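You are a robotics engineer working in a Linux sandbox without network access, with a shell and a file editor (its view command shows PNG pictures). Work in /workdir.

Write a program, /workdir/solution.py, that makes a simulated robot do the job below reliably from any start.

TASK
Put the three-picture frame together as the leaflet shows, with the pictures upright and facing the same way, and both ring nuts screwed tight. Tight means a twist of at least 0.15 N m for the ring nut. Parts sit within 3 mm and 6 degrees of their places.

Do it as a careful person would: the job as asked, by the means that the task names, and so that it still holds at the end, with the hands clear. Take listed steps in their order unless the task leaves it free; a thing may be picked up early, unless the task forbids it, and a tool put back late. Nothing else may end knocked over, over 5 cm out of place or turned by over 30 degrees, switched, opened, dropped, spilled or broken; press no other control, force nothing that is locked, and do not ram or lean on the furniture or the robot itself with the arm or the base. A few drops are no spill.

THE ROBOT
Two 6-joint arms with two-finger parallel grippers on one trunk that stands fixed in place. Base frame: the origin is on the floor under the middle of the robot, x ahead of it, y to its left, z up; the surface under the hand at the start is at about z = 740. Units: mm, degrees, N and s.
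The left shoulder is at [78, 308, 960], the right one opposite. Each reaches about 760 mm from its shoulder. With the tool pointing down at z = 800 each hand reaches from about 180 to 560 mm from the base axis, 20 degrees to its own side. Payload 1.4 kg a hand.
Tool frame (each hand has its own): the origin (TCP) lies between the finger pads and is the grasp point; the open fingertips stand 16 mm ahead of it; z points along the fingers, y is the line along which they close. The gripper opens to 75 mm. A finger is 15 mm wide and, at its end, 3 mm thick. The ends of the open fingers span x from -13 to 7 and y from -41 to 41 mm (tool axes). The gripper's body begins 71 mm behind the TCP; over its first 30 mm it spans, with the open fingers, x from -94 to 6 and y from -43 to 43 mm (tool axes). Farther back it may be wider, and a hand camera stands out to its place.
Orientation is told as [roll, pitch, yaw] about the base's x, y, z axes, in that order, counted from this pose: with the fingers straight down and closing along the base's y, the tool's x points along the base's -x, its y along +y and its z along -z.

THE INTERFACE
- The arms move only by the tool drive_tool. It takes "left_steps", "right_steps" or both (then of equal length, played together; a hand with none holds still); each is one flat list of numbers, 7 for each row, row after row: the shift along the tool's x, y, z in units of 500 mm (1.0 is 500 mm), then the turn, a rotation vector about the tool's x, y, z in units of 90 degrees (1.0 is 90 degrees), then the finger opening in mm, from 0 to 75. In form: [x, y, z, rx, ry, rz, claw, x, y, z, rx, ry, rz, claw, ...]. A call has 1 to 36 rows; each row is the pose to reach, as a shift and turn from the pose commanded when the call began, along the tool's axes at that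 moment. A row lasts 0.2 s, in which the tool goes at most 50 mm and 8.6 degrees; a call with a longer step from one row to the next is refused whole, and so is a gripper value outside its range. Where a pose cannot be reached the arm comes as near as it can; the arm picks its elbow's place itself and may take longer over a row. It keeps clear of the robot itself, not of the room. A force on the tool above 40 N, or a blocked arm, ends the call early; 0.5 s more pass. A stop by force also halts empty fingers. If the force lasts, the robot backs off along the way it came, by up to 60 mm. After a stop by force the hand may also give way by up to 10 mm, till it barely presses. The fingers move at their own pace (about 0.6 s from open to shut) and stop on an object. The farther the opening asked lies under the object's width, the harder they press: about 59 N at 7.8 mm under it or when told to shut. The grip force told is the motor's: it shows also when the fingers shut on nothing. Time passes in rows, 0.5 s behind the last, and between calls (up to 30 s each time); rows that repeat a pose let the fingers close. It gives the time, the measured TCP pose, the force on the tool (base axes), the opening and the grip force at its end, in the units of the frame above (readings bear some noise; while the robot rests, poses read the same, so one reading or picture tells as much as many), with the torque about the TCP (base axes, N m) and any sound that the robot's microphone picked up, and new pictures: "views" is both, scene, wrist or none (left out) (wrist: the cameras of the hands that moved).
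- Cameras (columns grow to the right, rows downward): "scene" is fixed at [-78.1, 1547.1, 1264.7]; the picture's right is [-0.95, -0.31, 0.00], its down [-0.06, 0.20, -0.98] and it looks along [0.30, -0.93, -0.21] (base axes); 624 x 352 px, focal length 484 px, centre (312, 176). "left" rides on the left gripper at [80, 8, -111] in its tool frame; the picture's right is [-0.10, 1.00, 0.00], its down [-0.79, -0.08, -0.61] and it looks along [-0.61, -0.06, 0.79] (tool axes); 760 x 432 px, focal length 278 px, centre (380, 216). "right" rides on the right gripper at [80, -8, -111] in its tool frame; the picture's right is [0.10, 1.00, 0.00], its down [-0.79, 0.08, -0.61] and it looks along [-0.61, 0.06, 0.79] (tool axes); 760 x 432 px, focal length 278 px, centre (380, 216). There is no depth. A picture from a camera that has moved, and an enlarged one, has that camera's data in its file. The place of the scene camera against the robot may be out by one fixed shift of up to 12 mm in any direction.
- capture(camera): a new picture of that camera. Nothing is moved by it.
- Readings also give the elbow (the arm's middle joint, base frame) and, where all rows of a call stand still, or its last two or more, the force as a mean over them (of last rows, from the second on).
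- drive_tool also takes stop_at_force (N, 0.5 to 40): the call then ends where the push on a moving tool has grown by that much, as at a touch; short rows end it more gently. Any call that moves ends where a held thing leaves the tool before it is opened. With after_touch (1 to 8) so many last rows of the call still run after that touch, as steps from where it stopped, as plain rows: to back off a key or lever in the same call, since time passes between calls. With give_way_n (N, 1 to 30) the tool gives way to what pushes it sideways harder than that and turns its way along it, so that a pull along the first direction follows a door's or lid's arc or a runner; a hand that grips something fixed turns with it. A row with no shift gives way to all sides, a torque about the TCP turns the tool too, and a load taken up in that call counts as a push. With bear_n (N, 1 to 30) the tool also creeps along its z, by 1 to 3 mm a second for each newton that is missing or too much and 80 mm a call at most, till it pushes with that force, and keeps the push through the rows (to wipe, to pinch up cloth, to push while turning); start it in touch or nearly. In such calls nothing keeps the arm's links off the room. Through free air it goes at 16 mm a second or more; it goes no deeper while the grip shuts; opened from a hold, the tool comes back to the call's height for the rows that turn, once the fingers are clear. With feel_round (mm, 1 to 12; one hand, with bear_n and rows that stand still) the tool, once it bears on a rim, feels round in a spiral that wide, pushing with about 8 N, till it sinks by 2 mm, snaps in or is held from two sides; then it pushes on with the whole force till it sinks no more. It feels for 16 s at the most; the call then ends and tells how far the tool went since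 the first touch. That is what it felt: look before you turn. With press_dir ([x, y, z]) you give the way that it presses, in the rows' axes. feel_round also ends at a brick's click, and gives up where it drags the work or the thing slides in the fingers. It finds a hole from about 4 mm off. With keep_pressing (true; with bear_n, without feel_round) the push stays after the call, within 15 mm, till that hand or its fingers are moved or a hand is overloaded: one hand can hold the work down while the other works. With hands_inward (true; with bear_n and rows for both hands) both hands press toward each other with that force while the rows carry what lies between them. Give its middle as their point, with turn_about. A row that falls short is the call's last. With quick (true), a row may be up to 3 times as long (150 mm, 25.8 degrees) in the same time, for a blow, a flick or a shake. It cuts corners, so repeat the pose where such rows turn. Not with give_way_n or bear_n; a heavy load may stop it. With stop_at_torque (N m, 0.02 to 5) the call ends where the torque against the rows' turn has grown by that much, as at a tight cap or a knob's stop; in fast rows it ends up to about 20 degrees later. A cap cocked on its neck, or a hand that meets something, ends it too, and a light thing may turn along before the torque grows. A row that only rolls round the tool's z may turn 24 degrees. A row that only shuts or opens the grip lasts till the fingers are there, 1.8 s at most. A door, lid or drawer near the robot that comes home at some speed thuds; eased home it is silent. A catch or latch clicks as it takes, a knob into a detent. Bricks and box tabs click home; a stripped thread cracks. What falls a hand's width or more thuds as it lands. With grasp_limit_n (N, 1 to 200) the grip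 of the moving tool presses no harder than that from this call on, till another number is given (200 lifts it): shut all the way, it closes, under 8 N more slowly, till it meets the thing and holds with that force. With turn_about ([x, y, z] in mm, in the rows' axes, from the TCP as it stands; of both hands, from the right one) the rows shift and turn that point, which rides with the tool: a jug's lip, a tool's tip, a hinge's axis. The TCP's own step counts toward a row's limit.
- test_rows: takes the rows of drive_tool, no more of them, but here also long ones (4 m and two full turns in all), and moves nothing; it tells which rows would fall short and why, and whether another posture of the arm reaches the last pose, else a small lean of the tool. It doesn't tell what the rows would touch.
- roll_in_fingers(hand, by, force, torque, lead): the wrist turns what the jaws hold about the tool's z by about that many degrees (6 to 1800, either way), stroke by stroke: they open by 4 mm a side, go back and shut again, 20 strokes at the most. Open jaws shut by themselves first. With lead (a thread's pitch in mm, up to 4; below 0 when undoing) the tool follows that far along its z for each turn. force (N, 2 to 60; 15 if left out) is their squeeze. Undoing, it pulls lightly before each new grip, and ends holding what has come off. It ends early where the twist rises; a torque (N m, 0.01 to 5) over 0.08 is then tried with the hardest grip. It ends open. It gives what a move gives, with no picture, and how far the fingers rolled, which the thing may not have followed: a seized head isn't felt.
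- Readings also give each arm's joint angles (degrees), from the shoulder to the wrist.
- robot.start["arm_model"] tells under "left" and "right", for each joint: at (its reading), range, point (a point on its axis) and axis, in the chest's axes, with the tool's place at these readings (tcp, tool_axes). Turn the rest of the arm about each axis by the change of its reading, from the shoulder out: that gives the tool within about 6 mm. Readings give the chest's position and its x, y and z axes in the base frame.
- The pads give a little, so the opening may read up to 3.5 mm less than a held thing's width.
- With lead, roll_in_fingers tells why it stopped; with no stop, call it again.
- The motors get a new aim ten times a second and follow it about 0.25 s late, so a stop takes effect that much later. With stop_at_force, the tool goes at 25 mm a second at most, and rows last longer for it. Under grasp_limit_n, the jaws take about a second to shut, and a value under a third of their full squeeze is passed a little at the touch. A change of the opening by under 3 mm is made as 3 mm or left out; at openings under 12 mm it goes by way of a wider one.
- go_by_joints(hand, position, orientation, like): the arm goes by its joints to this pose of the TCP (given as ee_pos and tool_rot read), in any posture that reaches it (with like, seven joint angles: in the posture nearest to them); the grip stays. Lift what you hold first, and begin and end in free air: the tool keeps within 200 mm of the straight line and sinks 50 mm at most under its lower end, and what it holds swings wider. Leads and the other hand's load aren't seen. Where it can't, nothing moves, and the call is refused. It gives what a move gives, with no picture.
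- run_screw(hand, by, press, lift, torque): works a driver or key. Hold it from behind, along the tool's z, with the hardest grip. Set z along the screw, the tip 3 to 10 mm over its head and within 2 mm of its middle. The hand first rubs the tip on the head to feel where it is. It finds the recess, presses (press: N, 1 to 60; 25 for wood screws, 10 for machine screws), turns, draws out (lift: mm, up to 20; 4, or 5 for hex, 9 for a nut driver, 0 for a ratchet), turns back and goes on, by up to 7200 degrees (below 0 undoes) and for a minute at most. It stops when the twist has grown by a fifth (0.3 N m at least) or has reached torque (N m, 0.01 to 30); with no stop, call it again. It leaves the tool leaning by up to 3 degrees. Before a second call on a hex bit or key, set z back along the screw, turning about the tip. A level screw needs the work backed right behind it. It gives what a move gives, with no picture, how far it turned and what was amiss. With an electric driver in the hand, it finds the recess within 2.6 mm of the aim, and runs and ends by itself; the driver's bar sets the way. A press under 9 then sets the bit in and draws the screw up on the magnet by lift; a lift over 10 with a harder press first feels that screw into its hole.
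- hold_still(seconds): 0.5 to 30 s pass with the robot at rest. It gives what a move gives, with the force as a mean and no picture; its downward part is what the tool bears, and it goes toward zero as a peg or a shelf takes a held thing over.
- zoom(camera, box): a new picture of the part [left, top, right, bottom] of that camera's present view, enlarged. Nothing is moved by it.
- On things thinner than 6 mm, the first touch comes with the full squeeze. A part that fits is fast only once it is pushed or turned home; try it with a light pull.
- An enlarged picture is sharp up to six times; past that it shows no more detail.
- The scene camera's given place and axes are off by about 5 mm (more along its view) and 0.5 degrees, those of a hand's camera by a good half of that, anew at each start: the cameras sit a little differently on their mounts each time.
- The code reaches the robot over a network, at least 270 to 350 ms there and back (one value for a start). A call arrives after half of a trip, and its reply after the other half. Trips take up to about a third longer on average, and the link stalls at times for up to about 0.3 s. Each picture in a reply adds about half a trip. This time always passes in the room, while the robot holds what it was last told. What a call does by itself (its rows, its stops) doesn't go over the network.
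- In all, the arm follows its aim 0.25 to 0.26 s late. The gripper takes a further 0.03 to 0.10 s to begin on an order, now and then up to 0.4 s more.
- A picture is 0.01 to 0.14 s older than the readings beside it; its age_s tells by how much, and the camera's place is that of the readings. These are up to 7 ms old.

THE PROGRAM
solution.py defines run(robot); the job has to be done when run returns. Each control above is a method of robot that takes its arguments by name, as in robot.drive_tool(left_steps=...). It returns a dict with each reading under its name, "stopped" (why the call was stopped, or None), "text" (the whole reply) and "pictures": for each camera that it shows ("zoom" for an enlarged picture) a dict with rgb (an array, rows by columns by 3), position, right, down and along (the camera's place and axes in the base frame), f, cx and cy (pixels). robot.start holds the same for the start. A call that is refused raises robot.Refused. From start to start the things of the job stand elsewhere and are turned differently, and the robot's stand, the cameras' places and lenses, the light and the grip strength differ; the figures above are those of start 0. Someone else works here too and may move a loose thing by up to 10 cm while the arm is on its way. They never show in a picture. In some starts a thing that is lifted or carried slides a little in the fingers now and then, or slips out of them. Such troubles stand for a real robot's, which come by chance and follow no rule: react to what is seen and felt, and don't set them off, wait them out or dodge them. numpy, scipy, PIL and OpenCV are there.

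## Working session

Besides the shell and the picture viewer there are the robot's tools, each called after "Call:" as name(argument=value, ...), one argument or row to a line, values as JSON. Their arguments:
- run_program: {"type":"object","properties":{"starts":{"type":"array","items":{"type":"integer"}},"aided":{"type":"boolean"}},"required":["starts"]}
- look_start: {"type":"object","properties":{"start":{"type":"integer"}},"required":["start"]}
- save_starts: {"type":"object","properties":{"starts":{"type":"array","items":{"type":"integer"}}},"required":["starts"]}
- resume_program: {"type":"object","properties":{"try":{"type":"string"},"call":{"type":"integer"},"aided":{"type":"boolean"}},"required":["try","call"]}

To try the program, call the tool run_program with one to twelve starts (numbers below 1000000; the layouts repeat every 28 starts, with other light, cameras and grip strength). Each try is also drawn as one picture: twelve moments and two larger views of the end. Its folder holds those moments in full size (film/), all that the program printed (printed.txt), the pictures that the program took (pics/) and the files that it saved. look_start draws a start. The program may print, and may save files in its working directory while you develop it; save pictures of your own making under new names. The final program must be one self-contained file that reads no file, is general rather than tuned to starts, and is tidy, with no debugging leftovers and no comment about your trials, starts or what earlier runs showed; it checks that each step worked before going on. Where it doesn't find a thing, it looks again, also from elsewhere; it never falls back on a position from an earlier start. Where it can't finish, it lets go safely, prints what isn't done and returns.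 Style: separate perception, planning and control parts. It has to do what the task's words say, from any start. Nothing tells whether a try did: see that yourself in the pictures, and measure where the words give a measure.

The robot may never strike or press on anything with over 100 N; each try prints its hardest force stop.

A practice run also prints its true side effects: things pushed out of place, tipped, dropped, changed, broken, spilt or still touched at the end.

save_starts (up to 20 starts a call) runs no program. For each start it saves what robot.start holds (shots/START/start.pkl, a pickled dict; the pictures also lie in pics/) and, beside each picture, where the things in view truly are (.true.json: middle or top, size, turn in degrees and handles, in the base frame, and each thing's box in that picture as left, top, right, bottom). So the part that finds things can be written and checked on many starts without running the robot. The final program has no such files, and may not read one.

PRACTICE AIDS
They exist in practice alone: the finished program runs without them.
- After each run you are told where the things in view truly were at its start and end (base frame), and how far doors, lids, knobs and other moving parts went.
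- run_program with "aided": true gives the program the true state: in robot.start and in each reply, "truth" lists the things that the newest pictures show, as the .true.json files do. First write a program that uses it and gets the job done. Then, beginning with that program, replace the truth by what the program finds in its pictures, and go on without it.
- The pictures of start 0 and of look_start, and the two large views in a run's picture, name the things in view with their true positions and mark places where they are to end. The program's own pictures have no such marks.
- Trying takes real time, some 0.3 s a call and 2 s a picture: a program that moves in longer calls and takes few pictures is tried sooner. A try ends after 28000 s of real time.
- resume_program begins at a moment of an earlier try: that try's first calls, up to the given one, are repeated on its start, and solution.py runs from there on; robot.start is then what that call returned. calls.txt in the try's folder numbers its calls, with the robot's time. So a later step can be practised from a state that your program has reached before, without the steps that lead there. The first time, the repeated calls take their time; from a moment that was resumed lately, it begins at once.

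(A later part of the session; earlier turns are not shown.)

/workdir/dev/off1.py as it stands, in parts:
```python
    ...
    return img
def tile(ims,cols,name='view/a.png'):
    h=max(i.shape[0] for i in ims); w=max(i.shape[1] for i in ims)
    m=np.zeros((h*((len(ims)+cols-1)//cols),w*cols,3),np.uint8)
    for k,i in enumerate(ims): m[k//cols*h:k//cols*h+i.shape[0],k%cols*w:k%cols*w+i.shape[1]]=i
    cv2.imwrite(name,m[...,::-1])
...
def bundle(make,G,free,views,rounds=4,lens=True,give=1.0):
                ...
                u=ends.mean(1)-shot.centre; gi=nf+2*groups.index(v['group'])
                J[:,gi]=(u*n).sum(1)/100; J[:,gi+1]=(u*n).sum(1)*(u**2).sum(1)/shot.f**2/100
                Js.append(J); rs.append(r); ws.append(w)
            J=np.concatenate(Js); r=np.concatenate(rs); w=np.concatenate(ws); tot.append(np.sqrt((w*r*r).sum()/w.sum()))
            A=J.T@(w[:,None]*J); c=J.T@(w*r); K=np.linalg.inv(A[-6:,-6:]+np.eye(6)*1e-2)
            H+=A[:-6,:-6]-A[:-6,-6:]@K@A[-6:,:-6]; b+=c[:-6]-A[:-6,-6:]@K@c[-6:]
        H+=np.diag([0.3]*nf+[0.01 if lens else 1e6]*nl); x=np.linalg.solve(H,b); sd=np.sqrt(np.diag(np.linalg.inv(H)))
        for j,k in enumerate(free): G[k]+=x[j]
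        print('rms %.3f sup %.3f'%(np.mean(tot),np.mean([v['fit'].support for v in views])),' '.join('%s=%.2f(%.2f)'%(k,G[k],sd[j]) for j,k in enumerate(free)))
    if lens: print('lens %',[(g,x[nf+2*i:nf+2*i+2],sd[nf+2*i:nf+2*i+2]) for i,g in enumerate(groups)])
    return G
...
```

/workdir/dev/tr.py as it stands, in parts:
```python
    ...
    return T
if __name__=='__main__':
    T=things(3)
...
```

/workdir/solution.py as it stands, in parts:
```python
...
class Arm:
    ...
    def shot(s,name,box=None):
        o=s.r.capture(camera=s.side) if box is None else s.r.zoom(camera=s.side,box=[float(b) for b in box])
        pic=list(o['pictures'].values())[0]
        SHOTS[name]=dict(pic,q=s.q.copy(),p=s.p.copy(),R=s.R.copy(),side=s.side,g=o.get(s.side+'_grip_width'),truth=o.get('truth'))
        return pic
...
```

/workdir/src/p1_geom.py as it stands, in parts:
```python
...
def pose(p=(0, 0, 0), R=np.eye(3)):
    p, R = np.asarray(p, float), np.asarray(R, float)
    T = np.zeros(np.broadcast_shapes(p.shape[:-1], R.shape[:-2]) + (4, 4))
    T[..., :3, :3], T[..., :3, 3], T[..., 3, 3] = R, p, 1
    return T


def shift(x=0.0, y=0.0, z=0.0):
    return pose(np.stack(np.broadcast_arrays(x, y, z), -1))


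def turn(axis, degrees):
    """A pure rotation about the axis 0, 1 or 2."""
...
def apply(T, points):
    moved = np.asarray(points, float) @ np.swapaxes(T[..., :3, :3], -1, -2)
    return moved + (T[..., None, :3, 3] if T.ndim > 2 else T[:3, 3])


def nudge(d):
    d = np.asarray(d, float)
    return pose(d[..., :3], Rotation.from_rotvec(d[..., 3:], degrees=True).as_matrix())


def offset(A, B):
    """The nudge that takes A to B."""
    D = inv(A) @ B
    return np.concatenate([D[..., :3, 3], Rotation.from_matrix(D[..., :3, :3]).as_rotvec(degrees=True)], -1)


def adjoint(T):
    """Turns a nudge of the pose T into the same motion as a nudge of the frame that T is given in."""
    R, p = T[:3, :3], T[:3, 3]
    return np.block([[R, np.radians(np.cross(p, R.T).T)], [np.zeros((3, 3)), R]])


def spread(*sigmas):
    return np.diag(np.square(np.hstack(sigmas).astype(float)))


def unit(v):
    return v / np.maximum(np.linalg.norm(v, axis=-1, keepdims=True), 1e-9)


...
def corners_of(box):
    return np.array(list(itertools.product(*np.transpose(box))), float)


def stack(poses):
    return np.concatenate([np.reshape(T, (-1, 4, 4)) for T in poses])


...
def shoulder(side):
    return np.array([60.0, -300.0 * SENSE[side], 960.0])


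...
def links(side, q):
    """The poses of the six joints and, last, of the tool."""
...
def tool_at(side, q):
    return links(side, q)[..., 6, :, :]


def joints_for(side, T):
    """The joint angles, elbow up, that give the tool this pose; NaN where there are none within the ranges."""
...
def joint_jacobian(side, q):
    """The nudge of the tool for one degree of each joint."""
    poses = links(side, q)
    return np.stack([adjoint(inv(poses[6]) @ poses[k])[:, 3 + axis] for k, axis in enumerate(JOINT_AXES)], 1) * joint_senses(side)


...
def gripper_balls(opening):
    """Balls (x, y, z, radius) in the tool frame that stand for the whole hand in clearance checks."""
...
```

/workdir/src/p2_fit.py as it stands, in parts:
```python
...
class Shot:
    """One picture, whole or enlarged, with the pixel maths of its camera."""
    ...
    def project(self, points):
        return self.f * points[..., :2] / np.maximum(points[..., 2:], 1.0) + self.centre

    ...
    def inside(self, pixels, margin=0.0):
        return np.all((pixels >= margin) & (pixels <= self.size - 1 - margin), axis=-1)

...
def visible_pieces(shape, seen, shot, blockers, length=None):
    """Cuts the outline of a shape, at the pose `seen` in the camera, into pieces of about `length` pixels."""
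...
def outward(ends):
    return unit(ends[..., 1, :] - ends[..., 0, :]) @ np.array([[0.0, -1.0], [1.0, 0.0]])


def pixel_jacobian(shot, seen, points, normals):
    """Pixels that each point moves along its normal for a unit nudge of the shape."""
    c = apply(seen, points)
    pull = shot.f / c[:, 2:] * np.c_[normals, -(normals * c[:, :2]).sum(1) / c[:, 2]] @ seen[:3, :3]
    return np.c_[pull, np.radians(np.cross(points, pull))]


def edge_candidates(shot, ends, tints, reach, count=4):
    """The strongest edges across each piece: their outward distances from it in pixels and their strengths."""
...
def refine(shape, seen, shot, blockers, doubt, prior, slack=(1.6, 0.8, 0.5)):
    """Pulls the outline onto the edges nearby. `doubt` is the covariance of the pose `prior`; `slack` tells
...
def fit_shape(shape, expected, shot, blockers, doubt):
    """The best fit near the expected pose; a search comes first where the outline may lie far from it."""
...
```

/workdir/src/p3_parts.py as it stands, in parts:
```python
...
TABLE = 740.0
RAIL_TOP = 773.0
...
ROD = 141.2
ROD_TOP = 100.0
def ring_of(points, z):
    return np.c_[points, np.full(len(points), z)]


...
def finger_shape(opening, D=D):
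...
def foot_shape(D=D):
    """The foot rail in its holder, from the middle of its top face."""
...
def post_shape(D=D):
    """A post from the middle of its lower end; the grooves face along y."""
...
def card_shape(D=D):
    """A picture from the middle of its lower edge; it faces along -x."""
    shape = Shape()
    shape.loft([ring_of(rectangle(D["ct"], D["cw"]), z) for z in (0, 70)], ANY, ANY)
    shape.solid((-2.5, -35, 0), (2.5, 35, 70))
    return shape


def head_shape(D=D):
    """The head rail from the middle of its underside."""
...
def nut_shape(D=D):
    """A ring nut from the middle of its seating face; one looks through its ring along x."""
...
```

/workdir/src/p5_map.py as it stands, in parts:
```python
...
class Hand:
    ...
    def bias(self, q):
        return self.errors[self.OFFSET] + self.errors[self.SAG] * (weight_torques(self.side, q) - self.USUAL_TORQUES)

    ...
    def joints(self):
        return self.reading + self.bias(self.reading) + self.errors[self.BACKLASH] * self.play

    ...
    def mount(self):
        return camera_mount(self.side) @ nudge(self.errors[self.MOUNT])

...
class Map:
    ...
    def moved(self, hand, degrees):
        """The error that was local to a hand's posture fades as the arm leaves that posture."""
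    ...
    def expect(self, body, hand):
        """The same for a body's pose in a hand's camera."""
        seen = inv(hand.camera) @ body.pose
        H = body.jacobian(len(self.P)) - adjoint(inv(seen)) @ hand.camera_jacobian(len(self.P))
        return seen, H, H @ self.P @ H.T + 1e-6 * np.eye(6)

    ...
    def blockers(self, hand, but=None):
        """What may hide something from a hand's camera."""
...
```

```bash
cd /workdir; cat >> src/p3_parts.py <<'E'
class Kind:
    """What things of one sort share: outline, boxes that hide (screen) and boxes to keep clear of (bounds)."""

    def __init__(self, name, shape, bounds, screen=None):
        self.name, self.shape, self.bounds = name, shape, np.array(bounds, float)
        self.screen = shape.boxes if screen is None else np.array(screen, float)
        self.middle = (self.bounds[:, 0].min(0) + self.bounds[:, 1].max(0)) / 2

    @cached_property
    def balls(self):
        """Points along the edges of the bounds."""
        points = [np.linspace(a, b, int(np.abs(a - b).sum() / 12) + 2) for box in self.bounds
                  for a, b in itertools.combinations(corners_of(box), 2) if np.count_nonzero(a - b) == 1]
        return ring_of(np.unique(np.concatenate(points), axis=0), 0)


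FOOT = Kind("foot rail", foot_shape(), [((-17, -150, -16), (17, 150, 0)), ((-40, -167, -33), (40, 167, -5))]
            + [((-2.2, y - 2.2, 0), (2.2, y + 2.2, ROD_TOP)) for y in (-ROD, ROD)])
POST = Kind("post", post_shape(), [((-10, -9, 0), (10, 9, 86))])
CARD = Kind("picture", card_shape(), [((-2.5, -35, 0), (2.5, 35, 70))])
HEAD = Kind("head rail", head_shape(), [((-17, -150, 0), (17, 150, 16))])
NUT = Kind("ring nut", nut_shape(), [((-8.3, -8.3, 0), (8.3, 8.3, 14)), ((-2, -13, 14), (2, 13, 37))])


E
cat > src/p6_plan.py <<'E'
# ======================================================================================================================
# Planning: clearance, routes and viewpoints
# ======================================================================================================================

class Trouble(Exception):
    """A step cannot go on as planned."""


TRUNK = np.array([((-200, -380, 0), (120, 380, 1100))], float)
ARM_BOXES = {1: np.array([((-45, -45, -45), (45, 45, 309))], float), 2: np.array([((-45, -45, -45), (290, 45, 105))], float)}


def box_distance(points, boxes):
    """How far points lie outside the nearest box; below zero inside one."""
    beyond = np.maximum(boxes[:, 0] - points[..., None, :], points[..., None, :] - boxes[:, 1])
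    return (np.linalg.norm(np.maximum(beyond, 0), axis=-1) + np.minimum(beyond.max(-1), 0)).min(-1)


def strain(q):
    """How near a posture is to a straight elbow or to the end of a joint's range; infinite where there is none."""
    room = np.minimum(q - JOINT_RANGES[0], JOINT_RANGES[1] - q) / (15, 15, 45, 15, 15, 12)
    return np.nan_to_num(np.square(np.maximum(1 - room, 0)).sum(-1), nan=np.inf)


def joint_path(side, corners, length=32.0, degrees=6.0):
    """Joint angles, row by row, along straight joint-space legs; the tool starts and stops softly."""
    fine = np.concatenate([np.linspace(a, b, 40)[bool(k):] for k, (a, b) in enumerate(zip(corners, corners[1:]))])
    steps = offset(tool_at(side, fine[:-1]), tool_at(side, fine[1:]))
    rows = np.r_[0, np.cumsum(np.maximum(np.linalg.norm(steps[:, :3], axis=1) / length, np.linalg.norm(steps[:, 3:], axis=1) / degrees))]
    pace = np.ones(int(rows[-1]) + 3)
    pace[[0, -1]], pace[[1, -2]] = 0.3, 0.7
    marks = np.cumsum(pace) / pace.sum() * rows[-1]
    return np.stack([np.interp(marks, rows, column) for column in fine.T], 1)


class Planner:
    """Finds poses and routes that are within reach and clear of everything on the map."""

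    def __init__(self, world):
        self.world = world

    def clearance(self, T, balls, but=()):
        """For each pose, the gap between balls that ride on it and the table and the things that are not carried."""
        points = apply(T, balls[:, :3])
        gap = points[..., 2] - TABLE
        for thing in self.world.things:
            if thing not in but and not isinstance(thing.carrier, Hand):
                local = apply(inv(thing.pose), points)
                around = np.array([thing.kind.bounds[:, 0].min(0), thing.kind.bounds[:, 1].max(0)])
                near = np.all((local > around[0] - 90) & (local < around[1] + 90), -1)
                gap[near] = np.minimum(gap[near], box_distance(local[near], thing.kind.bounds))
        return (gap - balls[:, 3]).min(-1)

    def elbow_room(self, hand, q):
        """For each posture, the gap between the hand with its forearm and the rest of the robot."""
        poses = links(hand.side, q)
        balls = gripper_balls(hand.opening)[::3]
        forearm = np.array([(x, 0, 55) for x in (60, 130, 190, 245)], float)
        points = np.concatenate([apply(poses[:, 6], balls[:, :3]), apply(poses[:, 2], forearm)], 1)
        other = next(h for h in self.world.hands.values() if h is not hand)
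        theirs = links(other.side, other.joints)
        bulk = np.array([((-94, -62, -260), (110, 62, -50)), ((-60, -50, -50), (8, 50, 16))], float)
        gap = np.min([box_distance(apply(inv(theirs[k]), points), boxes) for k, boxes in {6: bulk, **ARM_BOXES}.items()], 0)
        gap = (gap - np.r_[balls[:, 3], [45] * 4]).min(1)
        return np.minimum(gap, (box_distance(points[:, :-4], TRUNK) - balls[:, 3]).min(1))

    def bulk(self, hand):
        """The balls of a hand and of what it carries."""
        loads = [np.c_[apply(t.place, t.kind.balls[:, :3]), t.kind.balls[:, 3]] for t in self.world.things if t.carrier is hand]
        return np.concatenate([gripper_balls(hand.opening)] + loads)

    def raised(self, hand, q, height):
        """The posture with the tool higher, and drawn in toward the shoulder where it has to be."""
        T = tool_at(hand.side, q)
        inward = unit((shoulder(hand.side) - T[:3, 3]) * (1, 1, 0))
        choices = joints_for(hand.side, pose(np.outer((0, 0.3, 0.6, 1.0), inward) * height + height * EZ) @ T)
        return next((choice for choice in choices if np.isfinite(choice).all()), q)

    def route(self, hand, goal):
        """Joint angles that lead to the posture `goal`, over the things if the straight way is not clear."""
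        start, balls = hand.joints, self.bulk(hand)
        ends = np.minimum(self.clearance(tool_at(hand.side, np.array([start, goal])), balls), 25)
        options = []
        for first, last in sorted(itertools.product((0, 40, 90, 150), repeat=2), key=sum):
            corners = [start, self.raised(hand, start, first), self.raised(hand, goal, last), goal]
            probe = joint_path(hand.side, corners, 8.0, 3.0)
            poses = tool_at(hand.side, probe)
            along = np.cumsum(np.r_[0, np.linalg.norm(np.diff(poses[:, :3, 3], axis=0), axis=1)])
            wanted = np.minimum(np.minimum(ends[0] + 0.25 * along, ends[1] + 0.25 * (along[-1] - along)) - 3, 25)
            short = max((wanted - self.clearance(poses, balls)).max(), (15 - self.elbow_room(hand, probe[::3])).max())
            if short <= 0:
                return joint_path(hand.side, corners)
            options.append((short, corners))
        short, corners = min(options, key=lambda option: option[0])
        if short > 15:
            raise Trouble(f"the {hand.side} arm has no clear way")
        return joint_path(hand.side, corners)

    def viewpoint(self, hand, point, distance, wanted=None, room=25.0):
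        """A posture in which the camera sees a point past the fingertips, if given looking along `wanted`."""
        azimuth = np.degrees(np.arctan2(*(point - shoulder(hand.side))[1::-1]))
        swing, lean, roll, far = (g.ravel() for g in np.meshgrid(np.arange(-90, 91, 30), np.arange(-10, 61, 10),
                                                                 np.arange(-90, 91, 30), (1.0, 1.25, 1.6)))
        R = turn(2, azimuth + swing) @ turn(1, -lean) @ turn(2, roll) @ FINGERS_DOWN
        ray = unit(np.array([-0.36, 0, 1]))
        poses = pose(point) @ R @ pose(-hand.mount[:3, 3] - np.outer(distance * far, ray))
        q = hand.joints_for(poses)
        cost = 0.5 * strain(q) + np.abs(q - hand.joints).max(1) / 150 + 2 * (far - 1)
        cost += 3 * (1 - (R[:, :3, :3] @ ray) @ unit(np.array([0.5, 0, -1]) if wanted is None else wanted))
        balls = self.bulk(hand)
        for k in np.argsort(np.nan_to_num(cost, nan=np.inf))[:min(200, np.isfinite(cost).sum())]:
            if self.clearance(poses[k:k + 1], balls)[0] > room and self.elbow_room(hand, q[k:k + 1])[0] > 40:
                return q[k]
        raise Trouble(f"the {hand.side} camera cannot be brought there")


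E
cat > src/p7_ctrl.py <<'E'
# ======================================================================================================================
# Control: the link to the robot, and arms that make up for their own friction
# ======================================================================================================================

class Link:
    """Makes the calls, and hands every reading on to the map."""

    def __init__(self, robot, world):
        self.robot, self.world = robot, world
        self.read(robot.start)

    def call(self, control, **arguments):
        try:
            reply = getattr(self.robot, control)(**arguments)
        except self.robot.Refused as refusal:
            raise Trouble(f"{control} was refused: {refusal}") from refusal
        self.read(reply)
        return reply

    def read(self, reply):
        for side, hand in self.world.hands.items():
            if side + "_ee_pos" not in reply:
                continue
            q = np.delete(np.array(reply[side + "_joint angles"], float), 2)
            tool = pose(reply[side + "_ee_pos"], Rotation.from_euler("xyz", reply[side + "_tool_rot"], degrees=True).as_matrix())
            J = joint_jacobian(side, q)
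            q += np.linalg.solve(J.T @ J + 0.5 * np.eye(6), J.T @ offset(tool_at(side, q), tool @ FINGERS_DOWN))
            if hand.reading is not None:
                hand.play = np.clip(hand.play - (q - hand.reading) / 0.15, -1, 1)
                self.world.moved(hand, np.abs(q - hand.reading).max())
            hand.reading, hand.opening = q, float(reply[side + "_grip_width"])


class Arm:
    """Moves one hand. A joint stops short of its command by a lag that depends on the way it last went;
    the commands lead by that lag, which is learned as the arm moves."""
    FRICTION = np.array([0.38, 0.8, 0.68, 0.42, 0.42, 0.4])
    SCATTER = np.array([(0.04, 0.10, 0.12, 0.20, 0.20, 0.18), (0.08, 0.25, 0.25, 0.25, 0.22, 0.20)])

    def __init__(self, link, hand):
        self.link, self.hand, self.side = link, hand, hand.side
        self.commanded, self.jaws = None, WIDEST
        self.centre, self.band, self.way = np.zeros(6), self.FRICTION.copy(), np.zeros(6)

    def synchronise(self):
        """Gives the arm an absolute command, so that the rows that follow start from a known pose."""
        self.commanded = tool_at(self.side, self.hand.reading + self.centre)
        angles = Rotation.from_matrix((self.commanded @ inv(FINGERS_DOWN))[:3, :3]).as_euler("xyz", degrees=True)
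        self.link.call("go_by_joints", hand=self.side, position=self.commanded[:3, 3].tolist(), orientation=angles.tolist())

    def send(self, poses, jaws=None, **options):
        """Commands these poses, a row each."""
        jaws = np.broadcast_to(self.jaws if jaws is None else jaws, len(poses))
        for first in range(0, len(poses), 36):
            part = slice(first, first + 36)
            rows = np.c_[offset(self.commanded, poses[part]) / (500, 500, 500, 90, 90, 90), jaws[part]]
            reply = self.link.call("drive_tool", **{self.side + "_steps": rows.ravel().tolist()}, **options)
            self.commanded, self.jaws = poses[part][-1], float(jaws[part][-1])
            if reply["stopped"]:
                self.commanded = tool_at(self.side, self.hand.reading + self.centre)
                raise Trouble(f"the {self.side} arm was stopped: {reply['stopped']}")
        return reply

    def follow(self, path, free=True, **options):
        """Takes the joints along a path. With `free`, nothing is in the way, and the lag is learned from the end."""
        hand, path = self.hand, np.asarray(path, float)
        if not np.isfinite(path).all():
            raise Trouble(f"the {self.side} arm cannot reach")
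        start = anchor = hand.joints
        way, run, aims = np.zeros(6), np.zeros(6), []
        for q in path:
            going = np.abs(q - anchor) > np.where(way == np.sign(q - anchor), 0.0, 0.06)
            turned = going & (np.sign(q - anchor) != way)
            run = np.where(turned, 0, run) + going * np.abs(q - anchor)
            way, anchor = np.where(going, np.sign(q - anchor), way), np.where(going, q, anchor)
            aims.append(anchor + way * self.band)
        aims = np.array(aims) - hand.bias(path - (start - hand.reading)) + self.centre
        poses = tool_at(self.side, aims)
        reply = self.send(stack([self.commanded @ nudge(offset(self.commanded, poses[0]) / 2), poses]), **options)
        hand.play = np.where(run > 1.0, -way, hand.play)
        self.way = np.where(way != 0, way, self.way)
        if free:
            short = np.clip(anchor - hand.joints, -1, 1) * (run > 0.3)
            self.centre += 0.3 * short - 0.02 * self.centre
            self.band = np.clip(self.band + 0.1 * short * way, 0.6 * self.FRICTION, 1.5 * self.FRICTION)
        return reply

    def glide(self, *goals, pace=6.0, about=(0, 0, 0), **options):
        """Goes through the tool poses on straight lines for the tool's point `about`, by `pace` mm a row."""
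        point = pose(about)
        corners = [T @ point for T in (self.hand.pose, *goals)]
        poses = []
        for a, b in zip(corners, corners[1:]):
            d = offset(a, b)
            count = int(max(np.linalg.norm(d[:3]) / pace, np.linalg.norm(d[3:]) / min(0.6 * pace, 5.0))) + 1
            poses.append(a @ nudge(np.outer(np.arange(1, count + 1) / count, d)) @ inv(point))
        return self.follow(self.hand.joints_for(stack(poses)), **options)

    def settle(self, goal, within=0.5, degrees=0.7, about=(0, 0, 0), rounds=4):
        """Corrects the pose by the readings, each time with those joints that promise the smallest error left."""
        point, weights = pose(about), np.r_[[1 / within] * 3, [1 / degrees] * 3]
        for done in range(rounds + 1):
            miss = weights * offset(self.hand.pose @ point, goal @ point)
            if max(np.linalg.norm(miss[:3]), np.linalg.norm(miss[3:])) < 1 or done == rounds:
                return max(np.linalg.norm(miss[:3]), np.linalg.norm(miss[3:])) < 1
            J = weights[:, None] * (adjoint(inv(point)) @ joint_jacobian(self.side, self.hand.joints))
            options = []
            for used in np.array(list(itertools.product((False, True), repeat=6)))[1:]:
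                step = np.zeros(6)
                step[used] = np.linalg.solve(J[:, used].T @ J[:, used] + 0.05 * np.eye(used.sum()), J[:, used].T @ miss)
                step[np.abs(step) < 0.065] = 0
                scatter = np.where(step * self.way > 0, *self.SCATTER) * (step != 0)
                options.append((np.square(J @ step - miss).sum() + np.square(J * scatter).sum() + 1e3 * (not step.any()), step))
            self.follow([self.hand.joints + min(options, key=lambda option: option[0])[1]])

    def set_jaws(self, opening, rows=3, **options):
        return self.send(stack([self.commanded] * rows), opening, **options)


class Eye:
    """Takes pictures with one hand's camera and corrects the map by them."""

    def __init__(self, link, hand):
        self.link, self.world, self.hand = link, link.world, hand

    def shoot(self, points=None, margin=12.0):
        """The whole picture, or the closest enlargement that shows these points with a margin in mm."""
        if points is not None:
            seen = apply(inv(self.hand.camera), np.reshape(points, (-1, 3)))
            pixels = self.focal * seen[:, :2] / np.maximum(seen[:, 2:], 1) + self.size / 2
            rim = self.focal * margin / max(seen[:, 2].min(), 50)
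            half = self.size / 2 * max(1 / 6, ((np.ptp(pixels, axis=0) + 2 * rim) / self.size).max())
            if half[0] < 0.42 * self.size[0]:
                middle = np.clip((pixels.min(0) + pixels.max(0)) / 2, half, self.size - half)
                reply = self.link.call("zoom", camera=self.hand.side, box=np.r_[middle - half, middle + half].tolist())
                return Shot(reply["pictures"]["zoom"])
        return Shot(self.link.call("capture", camera=self.hand.side)["pictures"][self.hand.side])

    @cached_property
    def focal(self):
        return float(self.link.robot.start["pictures"][self.hand.side]["f"])

    @cached_property
    def size(self):
        return np.array(np.shape(self.link.robot.start["pictures"][self.hand.side]["rgb"])[1::-1], float)

    def fit(self, shot, body, shape=None, least=0.55):
        """Fits a thing where it is expected, and corrects the map if enough of its outline is found there."""
        seen, _, doubt = self.world.expect(body, self.hand)
        fit = fit_shape(shape or body.kind.shape, seen, shot, self.world.blockers(self.hand, body), doubt)
        step = offset(seen, fit.seen)
        fit.found = fit.support > least and fit.pieces >= 8 and step @ np.linalg.solve(doubt, step) < 60
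        if fit.found:
            self.world.saw(body, self.hand, fit)
        return fit


E
cat > src/dev_base.py <<'E'
import pickle, traceback, time
np.set_printoptions(precision=2, suppress=True, linewidth=200)
VIEWS = []; NOTES = []
def note(*a):
    NOTES.append(' '.join(str(x) for x in a))
_fit = Eye.fit
def fit_logged(self, shot, body, shape=None, *a, **k):
    seen, _, doubt = self.world.expect(body, self.hand); bl = self.world.blockers(self.hand, body); t0 = time.process_time()
    f = _fit(self, shot, body, shape, *a, **k)
    name = 'fingers' if isinstance(body, Hand) else body.kind.name
    if not hasattr(shot, 'jpg'): shot.jpg = cv2.imencode('.jpg', shot.rgb[..., ::-1], [1, 97, cv2.IMWRITE_JPEG_SAMPLING_FACTOR, cv2.IMWRITE_JPEG_SAMPLING_FACTOR_444])[1]
    VIEWS.append(dict(jpg=shot.jpg, f=shot.f, cx=shot.centre[0] + .5, cy=shot.centre[1] + .5, name=name, side=self.hand.side, expected=seen, doubt=doubt, blockers=bl,
                      seen=f.seen, support=f.support, found=f.found, opening=self.hand.opening, camera=self.hand.camera, reading=self.hand.reading.copy(), call=CALLS[0]))
    note('  v%d' % (len(VIEWS) - 1), self.hand.side[0], name, 'z%.1f' % (shot.f / 278), 'sup %.2f' % f.support, f.pieces, '' if f.found else 'LOST', offset(seen, f.seen), 'sd', np.sqrt(np.diag(doubt)).round(1), '%.1fs' % (time.process_time() - t0))
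    return f
Eye.fit = fit_logged
CALLS = [0]; TRUTH = {}
_call = Link.call
def call_logged(self, control, **k):
    CALLS[0] += 1
    r = _call(self, control, **k)
    if r.get('truth'): TRUTH['last'] = r['truth']
    if r.get('stopped'): note('STOP', CALLS[0], r['stopped'])
    return r
Link.call = call_logged
_settle = Arm.settle
def settle_logged(self, goal, within=0.5, degrees=0.7, about=(0, 0, 0), rounds=4):
    c = CALLS[0]; m = lambda: apply(self.hand.pose, about) - apply(goal, about); m0 = m()
    r = _settle(self, goal, within, degrees, about, rounds)
    note('  settle', self.side[0], 'c%d' % CALLS[0], m0, '->', m(), 'rot', offset(goal, self.hand.pose)[3:], 'n', CALLS[0] - c, r, 'q4 %.0f' % self.hand.joints[2])
    return r
Arm.settle = settle_logged
def dump():
    pickle.dump(VIEWS, open('views.pkl', 'wb')); open('notes.txt', 'w').write('\n'.join(NOTES) + '\n')
def truths(robot):
    T = {}
    for t in robot.start['truth']: T.setdefault(t['name'], []).append(t)
    return T
def true_pose(t, kind, sign=1):
    return pose(t['centre']) @ turn(2, t['yaw'] + 90) @ turn(1, sign * t['tilt']) @ pose(-kind.middle)
E
cat > src/dev_collect.py <<'E'
def run(robot):
  try:
    W = Map(); link = Link(robot, W); P = Planner(W)
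    arms = {s: Arm(link, h) for s, h in W.hands.items()}; eyes = {s: Eye(link, h) for s, h in W.hands.items()}
    def go(s, q): arms[s].follow(P.route(W.hands[s], q))
    def park(s): go(s, joints_for(s, shift(260, -SENSE[s] * 430, 1000) @ FINGERS_DOWN))
    for s in arms: arms[s].synchronise(); park(s)
    rng = np.random.default_rng(1); seen = {}
    for s in arms:
        for y in (-SENSE[s] * 330, -SENSE[s] * 90):
            for x in (380, 540):
                go(s, P.viewpoint(W.hands[s], np.array([x, y, 750.]), 380, room=150)); sh = eyes[s].shoot()
                eyes[s].fit(sh, W.hands[s], finger_shape(W.hands[s].opening), 2)
                for t in TRUTH['last']: seen[t['name'], tuple(t['centre'])] = t
        for g in (45, 75):
            arms[s].set_jaws(g); h = W.hands[s]
            eyes[s].fit(eyes[s].shoot(apply(h.pose, [(0, -g / 2, 5), (0, g / 2, 5)]), 12), h, finger_shape(h.opening))
        park(s)
    things = []
    for (n, c), t in seen.items():
        kind = {'grooved post': POST, 'head rail': HEAD, 'ring nut': NUT}.get(n, CARD if n.endswith('picture') else None)
        if n == 'foot rail': foot = W.add(FOOT, shift(c[0], c[1], RAIL_TOP), spread([.5] * 3, [.2] * 3))
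        if kind: things.append(W.add(kind, true_pose(t, kind), spread([.5] * 3, [.5] * 3) if kind is not NUT else spread([1.5] * 3, [3] * 3))); things[-1].t = t
    for s in arms:
        h = W.hands[s]
        for k in range(3):
            go(s, P.viewpoint(h, foot.pose[:3, 3] + (0, -SENSE[s] * 40, 0), 260, np.array([.5, (k - 1) * .5 + SENSE[s] * .3, -1])))
            eyes[s].fit(eyes[s].shoot(), foot)
        mine = [t for t in things if (t.kind in (POST, NUT)) == (s == 'left')]
        for t in [t for t in mine if t.kind is not POST] + [t for t in mine if t.kind is POST][:2]:
            for k in range(3):
                c = apply(t.pose, t.kind.middle); a = rng.uniform(-1, 1) * .5 + (k - 1) * 1.1
                go(s, P.viewpoint(h, c, {HEAD: 230, NUT: 180}.get(t.kind, 190), np.array([np.cos(a), np.sin(a), -rng.uniform(.7, 1.5)])))
                sh = eyes[s].shoot()
                for o in [foot] + things:
                    if o.kind in (FOOT, HEAD, POST) and o is not t and sh.inside(sh.project(apply(inv(h.camera) @ o.pose, o.kind.middle)), 20): eyes[s].fit(sh, o, None, .7)
                sh = eyes[s].shoot(apply(t.pose, t.kind.balls[:, :3]), 8)
                if t.kind is NUT and k == 0:
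                    sup = []
                    for sg in (1, -1):
                        t.place = true_pose(t.t, NUT, sg); sup.append(eyes[s].fit(sh, t, None, 2).support)
                    t.place = true_pose(t.t, NUT, (1, -1)[int(np.argmax(sup))]); note('nut sign', sup)
                eyes[s].fit(sh, t)
        park(s); note(s, h.errors.reshape(5, 6))
  except Exception: traceback.print_exc()
  finally: dump()
E
cat > mk.sh <<'E'
#!/bin/bash
cat src/p[0-9]*.py > solution.py
if [ -n "$1" ]; then cat src/dev_base.py "$@" >> solution.py; fi
python3 -c "import solution"
E
./mk.sh src/dev_collect.py
```

```text
(no output)
```

Call:
run_program(
  starts=[7,13],
  aided=true,
)

```text
start 7: the program ran to its end; ended at 206 s after 116 calls; force stops 0; side effects: none; picture: runs/011_start7/film.png
truly, at the start (base frame, mm): grooved post middle [400.0, 240.0, 788.0], turned -90.0 degrees; grooved post middle [400.0, 150.0, 788.0], turned -90.0 degrees; grooved post middle [470.0, 240.0, 788.0], turned -90.0 degrees; grooved post middle [470.0, 150.0, 788.0], turned -90.0 degrees; small flower picture middle [512.0, -500.0, 780.0], turned -90.0 degrees; small elephant picture middle [412.0, -500.0, 780.0], turned -90.0 degrees; small fish picture middle [612.0, -499.0, 780.0], turned -90.0 degrees; head rail middle [511.0, -402.0, 753.0], turned 0.0 degrees; ring nut middle [570.0, 240.0, 763.0], turned -90.0 degrees; ring nut middle [664.0, 75.0, 746.0], turned -66.0 degrees; small picture tray middle [512.0, -464.0, 749.0], turned -90.0 degrees; frame post tray middle [500.0, 190.0, 748.0], turned -90.0 degrees
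truly, at the end (base frame, mm): grooved post middle [400.0, 240.0, 788.0], turned -90.0 degrees; grooved post middle [400.0, 150.0, 788.0], turned -90.0 degrees; grooved post middle [470.0, 240.0, 788.0], turned -90.0 degrees; grooved post middle [470.0, 150.0, 788.0], turned -90.0 degrees; small flower picture middle [512.0, -500.0, 780.0], turned -90.0 degrees; small elephant picture middle [412.0, -500.0, 780.0], turned -90.0 degrees; small fish picture middle [612.0, -499.0, 780.0], turned -90.0 degrees; head rail middle [511.0, -402.0, 753.0], turned 0.0 degrees; ring nut middle [570.0, 240.0, 763.0], turned -90.0 degrees; ring nut middle [664.0, 75.0, 746.0], turned -66.0 degrees; small picture tray middle [512.0, -464.0, 749.0], turned -90.0 degrees; frame post tray middle [500.0, 190.0, 748.0], turned -90.0 degrees

start 13: the program ran to its end; ended at 199 s after 116 calls; force stops 0; side effects: none; picture: runs/011_start13/film.png
truly, at the start (base frame, mm): grooved post middle [349.0, 263.0, 788.0], turned -88.0 degrees; grooved post middle [352.0, 173.0, 788.0], turned -88.0 degrees; grooved post middle [419.0, 265.0, 788.0], turned -88.0 degrees; grooved post middle [422.0, 175.0, 788.0], turned -88.0 degrees; small flower picture middle [429.0, -426.0, 780.0], turned -90.0 degrees; small elephant picture middle [329.0, -426.0, 780.0], turned -90.0 degrees; small fish picture middle [529.0, -426.0, 780.0], turned -90.0 degrees; head rail middle [429.0, -328.0, 753.0], turned 0.0 degrees; ring nut middle [527.0, 153.0, 751.0], turned -43.0 degrees; ring nut middle [537.0, 216.0, 751.0], turned 41.0 degrees; foot rail middle [465.0, -80.0, 815.0], turned -90.0 degrees; frame holder middle [465.0, -80.0, 753.0], turned -90.0 degrees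; small picture tray middle [429.0, -390.0, 749.0], turned -90.0 degrees; frame post tray middle [451.0, 216.0, 748.0], turned -88.0 degrees
truly, at the end (base frame, mm): grooved post middle [349.0, 263.0, 788.0], turned -88.0 degrees; grooved post middle [352.0, 173.0, 788.0], turned -88.0 degrees; grooved post middle [419.0, 265.0, 788.0], turned -88.0 degrees; grooved post middle [422.0, 175.0, 788.0], turned -88.0 degrees; small flower picture middle [429.0, -426.0, 780.0], turned -90.0 degrees; small elephant picture middle [329.0, -426.0, 780.0], turned -90.0 degrees; small fish picture middle [529.0, -426.0, 780.0], turned -90.0 degrees; head rail middle [429.0, -328.0, 753.0], turned 0.0 degrees; ring nut middle [527.0, 153.0, 751.0], turned -43.0 degrees; ring nut middle [537.0, 216.0, 751.0], turned 41.0 degrees; small picture tray middle [429.0, -390.0, 749.0], turned -90.0 degrees; frame post tray middle [451.0, 216.0, 748.0], turned -88.0 degrees
```

```bash
cd /workdir; cat > src/off.py <<'E'
import sys,pickle,glob
exec(''.join(open(f).read() for f in sorted(glob.glob('/workdir/src/p[0-9]*.py'))))
np.set_printoptions(precision=2,suppress=True,linewidth=200)
def load(d):
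    V=pickle.load(open(d+'/views.pkl','rb'))
    for i,v in enumerate(V): v['i']=i; v['run']=d
    return V
def shot_of(v): return Shot(dict(rgb=cv2.imdecode(v['jpg'],1)[...,::-1],f=v['f'],cx=v['cx'],cy=v['cy']))
def shape_of(v):
    if v['name']=='fingers': return finger_shape(v['opening'])
    return next(k for k in globals().values() if isinstance(k,Kind) and k.name==v['name']).shape
def draw(shot,shape,seen,bl,img=None,col=(0,255,0)):
    if img is None: img=np.ascontiguousarray(shot.rgb).copy()
    for e in shot.project(apply(seen,visible_pieces(shape,seen,shot,bl,8)[0])):
        cv2.line(img,tuple(np.rint(e[0]*16).astype(int)),tuple(np.rint(e.mean(0)*16).astype(int)),col,1,cv2.LINE_AA,4)
    return img
def tile(ims,cols,name='view/a.png',scale=1):
    h=max(i.shape[0] for i in ims); w=max(i.shape[1] for i in ims)
    m=np.zeros((h*((len(ims)+cols-1)//cols),w*cols,3),np.uint8)
    for k,i in enumerate(ims): m[k//cols*h:k//cols*h+i.shape[0],k%cols*w:k%cols*w+i.shape[1]]=i
    cv2.imwrite(name,cv2.resize(m,None,fx=scale,fy=scale,interpolation=cv2.INTER_AREA)[...,::-1])
def picture(V,i,expected=False,plain=False):
    v=V[i]; sh=shot_of(v); img=np.ascontiguousarray(sh.rgb).copy()
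    for u in V:
        if u['call']==v['call'] and not plain:
            if expected: draw(sh,shape_of(u),u['expected'],u['blockers'],img,(255,0,255))
            draw(sh,shape_of(u),u['seen'],u['blockers'],img,(0,255,0) if u['found'] else (255,0,0))
    img=np.ascontiguousarray(img[::-1,::-1]); cv2.putText(img,'v%d'%i,(4,18),0,.6,(255,0,255),2); return img
def bundle(make,G,free,views,rounds=3,give=1.0,tight=0.3):
    G=dict(G); nf=len(free)
    for it in range(rounds):
        H=np.zeros((nf,nf)); b=np.zeros(nf); tot=[]; sup=[]
        for v in views:
            sh=make(G,v); shs=[make({**G,k:G[k]+1e-3},v) for k in free]
            shot=v.setdefault('shot',None) or shot_of(v); v['shot']=shot; S=v.get('spread',np.eye(6)*25)
            f=refine(sh,v['seen'],shot,v['blockers'],S,v.get('prior',v['seen']),(give,0.5)); v['seen']=seen=f.seen; sup.append(f.support); v['support']=f.support
            pc,ti=visible_pieces(sh,seen,shot,v['blockers'])
            if len(pc)<8: continue
            ends=shot.project(apply(seen,pc)); n=outward(ends); per=shot.f/apply(seen,pc.mean(1))[:,2]
            wh,st=edge_candidates(shot,ends,ti,int(np.clip(2*np.median(per),3,30))); noise=np.hypot(.35,.08*per)
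            w=st*np.exp(-.5*(wh/((5 if it<rounds-2 else 3)*noise[:,None]))**2); k=w.argmax(1); i=np.arange(len(k)); r=wh[i,k]; w=w[i,k]/noise**2
            J=np.zeros((len(r),nf+6)); J[:,-6:]=pixel_jacobian(shot,seen,pc.mean(1),n)
            for j,s2 in enumerate(shs):
                p2,_=visible_pieces(s2,seen,shot,v['blockers'])
                if len(p2)==len(pc): J[:,j]=np.clip(((shot.project(apply(seen,p2)).mean(1)-ends.mean(1))*n).sum(1)/1e-3,-30,30)
            tot.append(np.sqrt((w*r*r/per**2).sum()/w.sum()))
            A=J.T@(w[:,None]*J); c=J.T@(w*r); Si=np.linalg.inv(S); K=np.linalg.inv(A[-6:,-6:]+Si); c6=c[-6:]+Si@offset(seen,v.get('prior',seen))
            H+=A[:-6,:-6]-A[:-6,-6:]@K@A[-6:,:-6]; b+=c[:-6]-A[:-6,-6:]@K@c6
        H+=np.eye(nf)*tight; x=np.linalg.solve(H,b); sd=np.sqrt(np.diag(np.linalg.inv(H)))
        for j,k in enumerate(free): G[k]+=x[j]
        if it in(0,rounds-1): print('rms mm %.3f sup %.3f'%(np.mean(tot),np.mean(sup)),' '.join('%s=%.2f(%.2f)'%(k,G[k],sd[j]) for j,k in enumerate(free)))
    return G
if __name__=='__main__' and sys.argv[0].endswith('off.py'):
    a=sys.argv[1:]; flags=[x for x in a if x[0]=='-']; a=[x for x in a if x[0]!='-']; V=load(a[0]); ids=[int(x) for x in a[1:]]
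    tile([picture(V,i,'-e' in flags,'-p' in flags) for i in ids],1 if len(ids)==1 else 2 if len(ids)<=4 else 3,scale=1 if len(ids)==1 else 0.9 if len(ids)<=4 else 0.62)
E
cut -c1-170 runs/011_start13/notes.txt | head -70; cat runs/011_start*/printed.txt
```

```text
  v0 l fingers z1.0 sup 0.74 22 LOST [ 0.76 -0.22 -2.97 -0.06  0.01 -0.02] sd [2.6 2.6 2.5 0.3 0.3 0.3] 0.2s
  v1 l fingers z1.0 sup 0.75 22 LOST [ 0.85 -0.26 -3.    0.01 -0.01 -0.05] sd [2.6 2.6 2.5 0.3 0.3 0.3] 0.1s
  v2 l fingers z1.0 sup 0.75 22 LOST [ 0.7  -0.22 -2.75 -0.01  0.02 -0.01] sd [2.6 2.6 2.5 0.3 0.3 0.3] 0.1s
  v3 l fingers z1.0 sup 0.75 22 LOST [ 0.67 -0.25 -2.62  0.05  0.01  0.02] sd [2.6 2.6 2.5 0.3 0.3 0.3] 0.1s
  v4 l fingers z5.6 sup 0.81 34  [ 0.79 -0.27 -1.95 -0.09  0.09 -0.24] sd [2.6 2.6 2.5 0.3 0.3 0.3] 0.5s
  v5 l fingers z3.8 sup 0.61 34  [-0.23 -0.06  0.38 -0.3  -0.11 -0.18] sd [0.2 0.1 0.3 0.2 0.3 0.2] 0.2s
  v6 r fingers z1.0 sup 0.67 22 LOST [ 4.73 -1.41 -5.01  0.06  0.05 -0.12] sd [2.6 2.6 2.5 0.3 0.3 0.3] 0.1s
  v7 r fingers z1.0 sup 0.73 22 LOST [ 4.79 -1.37 -5.05  0.03  0.06  0.05] sd [2.6 2.6 2.5 0.3 0.3 0.3] 0.1s
  v8 r fingers z1.0 sup 0.72 22 LOST [ 4.78 -1.37 -5.08  0.05  0.08  0.01] sd [2.6 2.6 2.5 0.3 0.3 0.3] 0.1s
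  v9 r fingers z1.0 sup 0.72 22 LOST [ 4.75 -1.36 -5.06  0.03  0.05 -0.08] sd [2.6 2.6 2.5 0.3 0.3 0.3] 0.1s
  v10 r fingers z5.6 sup 0.77 34  [ 4.98 -1.32 -4.56  0.    0.24  0.38] sd [2.6 2.6 2.5 0.3 0.3 0.3] 0.5s
  v11 r fingers z3.7 sup 0.54 34 LOST [-0.27  0.04  0.47  0.31  0.   -0.02] sd [0.2 0.1 0.3 0.2 0.3 0.2] 0.2s
  v12 l foot rail z1.0 sup 0.93 67  [  2.01 -13.43  14.27  -2.78   0.33   0.15] sd [21.9 19.8 22.7  2.6  3.2  2.8] 1.1s
  v13 l foot rail z1.0 sup 0.90 83  [-1.09 -0.81  0.5  -0.11  0.05  0.06] sd [1.4 1.4 1.5 0.4 0.6 0.3] 0.4s
  v14 l foot rail z1.0 sup 0.88 108  [-0.55 -0.25 -0.68 -0.16 -0.54 -0.2 ] sd [1.4 1.4 1.3 0.4 0.5 0.4] 0.4s
  v15 l foot rail z1.0 sup 0.94 50  [-3.19  3.54 -6.22  0.28 -0.79 -0.14] sd [2.1 1.5 2.2 0.4 0.4 0.4] 0.3s
  v16 l ring nut z5.5 sup 0.17 71 LOST [ 1.19  8.71  2.47  7.59  2.21 -0.62] sd [1.8 1.8 1.7 3.  3.  3. ] 0.4s
  v17 l ring nut z5.5 sup 0.64 71 LOST [-4.56  1.9   2.   -1.44  1.42 -6.26] sd [1.7 1.8 1.8 3.  3.  3. ] 0.2s
nut sign [0.16921295903529388, 0.6425775231656341]
  v18 l ring nut z5.5 sup 0.64 71  [-4.56  1.9   2.   -1.44  1.42 -6.26] sd [1.7 1.8 1.8 3.  3.  3. ] 0.2s
  v19 l ring nut z4.7 sup 0.57 72  [ 0.74  0.98 -1.78  1.05 -0.33  0.09] sd [1.  1.  1.  0.6 0.6 0.6] 0.4s
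  v20 l ring nut z4.3 sup 0.53 74 LOST [-0.34  2.89 -0.06 -0.22  0.11 -1.9 ] sd [1.2 1.3 1.2 0.5 0.6 0.5] 0.4s
  v21 l ring nut z4.3 sup 0.19 74 LOST [ 2.86 -2.74 -0.23 -3.34  5.76  5.49] sd [1.9 2.  2.  3.  3.  3. ] 0.4s
  v22 l ring nut z4.3 sup 0.75 50 LOST [-7.56 -2.89 -0.76  1.71  0.62 -3.41] sd [2.  2.1 2.  3.  3.  3. ] 0.2s
nut sign [0.1893182991577161, 0.7479620391825035]
  v23 l ring nut z4.3 sup 0.75 50  [-7.56 -2.89 -0.76  1.71  0.62 -3.41] sd [2.  2.1 2.  3.  3.  3. ] 0.2s
  v24 l ring nut z5.5 sup 0.76 57  [ 0.01 -1.41  0.11 -0.54 -0.07  0.59] sd [1.  1.  1.1 0.5 0.4 0.6] 0.4s
  v25 l post z1.0 sup 0.93 34  [-3.63  7.65 -0.66 -0.27 -0.38  0.16] sd [1.5 1.5 1.6 0.7 0.7 0.6] 0.3s
  v26 l ring nut z5.5 sup 0.66 71  [-0.22  0.69  1.09 -0.91  1.22 -1.17] sd [1.2 1.  1.1 0.5 0.5 0.5] 0.4s
  v27 l foot rail z1.0 sup 0.73 40  [ 3.83  2.98 -3.43  0.34  0.15  0.08] sd [4.3 1.5 3.5 0.4 0.7 0.4] 0.3s
  v28 l post z1.0 sup 0.82 42  [ 0.59 -1.79 -4.98 -0.59 -0.51  0.48] sd [1.3 1.1 1.1 0.5 0.6 0.5] 0.3s
  v29 l post z1.0 sup 0.70 49 LOST [ 0.98  0.25 -1.95  0.34  0.77 -0.44] sd [0.8 0.9 0.9 0.5 0.4 0.4] 0.1s
  v30 l post z1.0 sup 0.53 24 LOST [ 0.38 -0.32 -0.14 -0.03  0.18  0.01] sd [0.7 1.  0.8 0.5 0.6 0.5] 0.1s
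  v31 l head rail z1.0 sup 0.90 26  [ 0.16  1.02 -2.58  0.36 -0.31 -0.  ] sd [1.  1.1 1.1 0.6 0.5 0.5] 0.1s
  v32 l post z3.9 sup 0.78 84  [ 0.71 -1.54 -3.29 -0.73 -0.14  0.75] sd [0.8 0.9 0.9 0.5 0.6 0.5] 0.4s
  v33 l foot rail z1.0 sup 0.66 51 LOST [ 4.24  2.05  3.1   0.12 -0.18  0.14] sd [2.3 1.2 2.7 0.3 0.4 0.3] 0.3s
  v34 l post z1.0 sup 0.74 49  [ 5.17 -2.17  0.76 -0.2  -0.25  1.24] sd [1.5 1.1 1.7 0.5 0.5 0.5] 0.3s
  v35 l post z1.0 sup 0.67 43 LOST [ 0.26  0.57 -0.64  0.04  0.55 -0.21] sd [0.8 0.9 0.9 0.5 0.4 0.4] 0.1s
  v36 l post z1.0 sup 0.52 22 LOST [ 1.21 -0.36  1.16  0.05 -0.45 -0.19] sd [0.8 0.9 0.9 0.6 0.6 0.6] 0.1s
  v37 l head rail z1.0 sup 0.84 15  [-0.04  2.18 -2.4   0.35 -0.22 -0.25] sd [0.9 2.6 2.4 0.4 0.5 0.5] 0.0s
  v38 l post z3.0 sup 0.66 78  [ 1.09  0.54 -1.02  0.53  0.14  0.24] sd [0.6 0.7 0.6 0.2 0.2 0.3] 0.3s
  v39 l post z1.0 sup 0.78 49  [ 4.12 -1.03 -2.17 -0.14 -0.39  0.79] sd [1.2 1.1 1.1 0.5 0.4 0.5] 0.3s
  v40 l post z1.0 sup 0.88 28  [ 0.1   0.36 -0.97  0.31  0.55  0.09] sd [0.8 0.7 0.8 0.5 0.4 0.4] 0.1s
  v41 l post z1.0 sup 0.64 48 LOST [ 1.23 -0.51 -1.64 -0.16  0.55 -1.26] sd [0.8 0.7 0.8 0.5 0.6 0.6] 0.1s
  v42 l post z3.0 sup 0.69 72  [-0.35  0.72  0.01 -0.01  0.23 -0.83] sd [0.6 0.4 0.5 0.2 0.3 0.3] 0.3s
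  v43 l foot rail z1.0 sup 0.80 15  [ 0.95 -0.27  1.74 -0.21 -0.06  0.1 ] sd [2.  1.2 2.  0.4 0.4 0.3] 0.3s
  v44 l post z1.0 sup 0.73 37  [-0.95 -1.94 -2.64 -0.24 -0.55  0.26] sd [1.2 0.9 1.1 0.3 0.3 0.3] 0.2s
  v45 l post z1.0 sup 0.67 46 LOST [ 0.88  0.2  -1.38  0.03  1.05 -0.18] sd [0.6 0.4 0.6 0.3 0.3 0.3] 0.1s
  v46 l post z1.0 sup 0.75 33  [ 0.95  0.17 -1.93  0.43 -0.17  1.08] sd [0.6 0.6 0.7 0.5 0.6 0.5] 0.1s
  v47 l head rail z1.0 sup 0.94 18  [-0.16  2.61 -0.57 -0.01 -0.26 -0.14] sd [0.6 1.2 1.2 0.3 0.5 0.5] 0.1s
  v48 l post z3.7 sup 0.77 85  [-0.54  0.22 -0.41  0.27  0.2  -0.99] sd [0.3 0.4 0.5 0.2 0.3 0.4] 0.0s
  v49 l foot rail z1.0 sup 0.71 57  [ 1.82 -0.47  1.73 -0.07  0.3   0.23] sd [1.8 1.2 2.  0.3 0.4 0.3] 0.4s
  v50 l post z1.0 sup 0.70 49 LOST [ 1.64  0.36 -1.85 -0.03  0.16 -0.25] sd [1.  0.7 0.9 0.2 0.3 0.2] 0.3s
  v51 l post z1.0 sup 0.54 16 LOST [ 1.71 -0.7  -0.41  0.24  0.08 -0.18] sd [1.  0.7 0.9 0.3 0.3 0.3] 0.1s
  v52 l post z1.0 sup 0.89 42  [ 0.74 -0.74 -1.4  -0.05  0.25 -1.86] sd [0.9 0.7 0.8 0.4 0.4 0.5] 0.1s
  v53 l post z3.0 sup 0.69 73  [ 2.86 -0.41 -2.1   0.05  0.02 -0.19] sd [0.7 0.4 0.6 0.2 0.3 0.2] 0.3s
  v54 l post z1.0 sup 0.73 25  [ 2.38  2.71  1.65  0.54 -0.25 -0.74] sd [1.1 1.  0.9 0.3 0.3 0.3] 0.2s
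  v55 l post z1.0 sup 0.62 18 LOST [ 0.9  -0.75  1.19  0.05 -0.3  -0.41] sd [0.6 0.6 0.8 0.4 0.3 0.4] 0.0s
  v56 l post z1.0 sup 0.87 26  [-0.7  -3.03 -0.36 -0.71  0.41  0.35] sd [0.6 0.6 0.8 0.3 0.4 0.5] 0.0s
  v57 l post z3.5 sup 0.79 51  [ 1.57 -1.11 -0.92 -0.69 -0.57  1.  ] sd [0.4 0.3 0.5 0.2 0.2 0.3] 0.0s
left [[ 0.18  1.19 -1.46  2.52  1.75  0.22]
 [ 0.   -0.06  0.62  0.2  -0.64  0.  ]
 [ 0.15  0.04 -0.    0.04  0.07  0.05]
 [ 0.1   0.04 -0.02 -0.02  0.02 -0.02]
 [ 0.66  0.23  1.52  0.29 -0.16  0.1 ]]
  v58 r foot rail z1.0 sup 0.97 109  [-4.41 -5.41 -3.61 -1.63  2.43  1.74] sd [20.5 19.4 18.6  2.4  3.3  2.8] 1.2s
  v59 r foot rail z1.0 sup 0.95 106  [-1.56  1.93 -0.2  -0.11  0.4  -0.01] sd [1.2 1.4 0.9 0.4 0.4 0.3] 0.4s
  v60 r foot rail z1.0 sup 0.93 101  [-2.32  0.2  -2.7  -0.25  0.63 -0.18] sd [1.9 1.4 1.6 0.4 0.5 0.3] 0.4s
  v61 r head rail z1.0 sup 0.74 20  [ 0.26 -0.73  2.4  -0.07 -0.28  0.34] sd [1.8 1.9 1.3 0.5 0.6 0.6] 0.1s
  v62 r picture z4.3 sup 0.75 72 LOST [ 2.87 -2.47 -4.36 -1.4  -2.98 -0.06] sd [1.8 0.7 1.2 0.6 0.6 0.6] 0.4s
```

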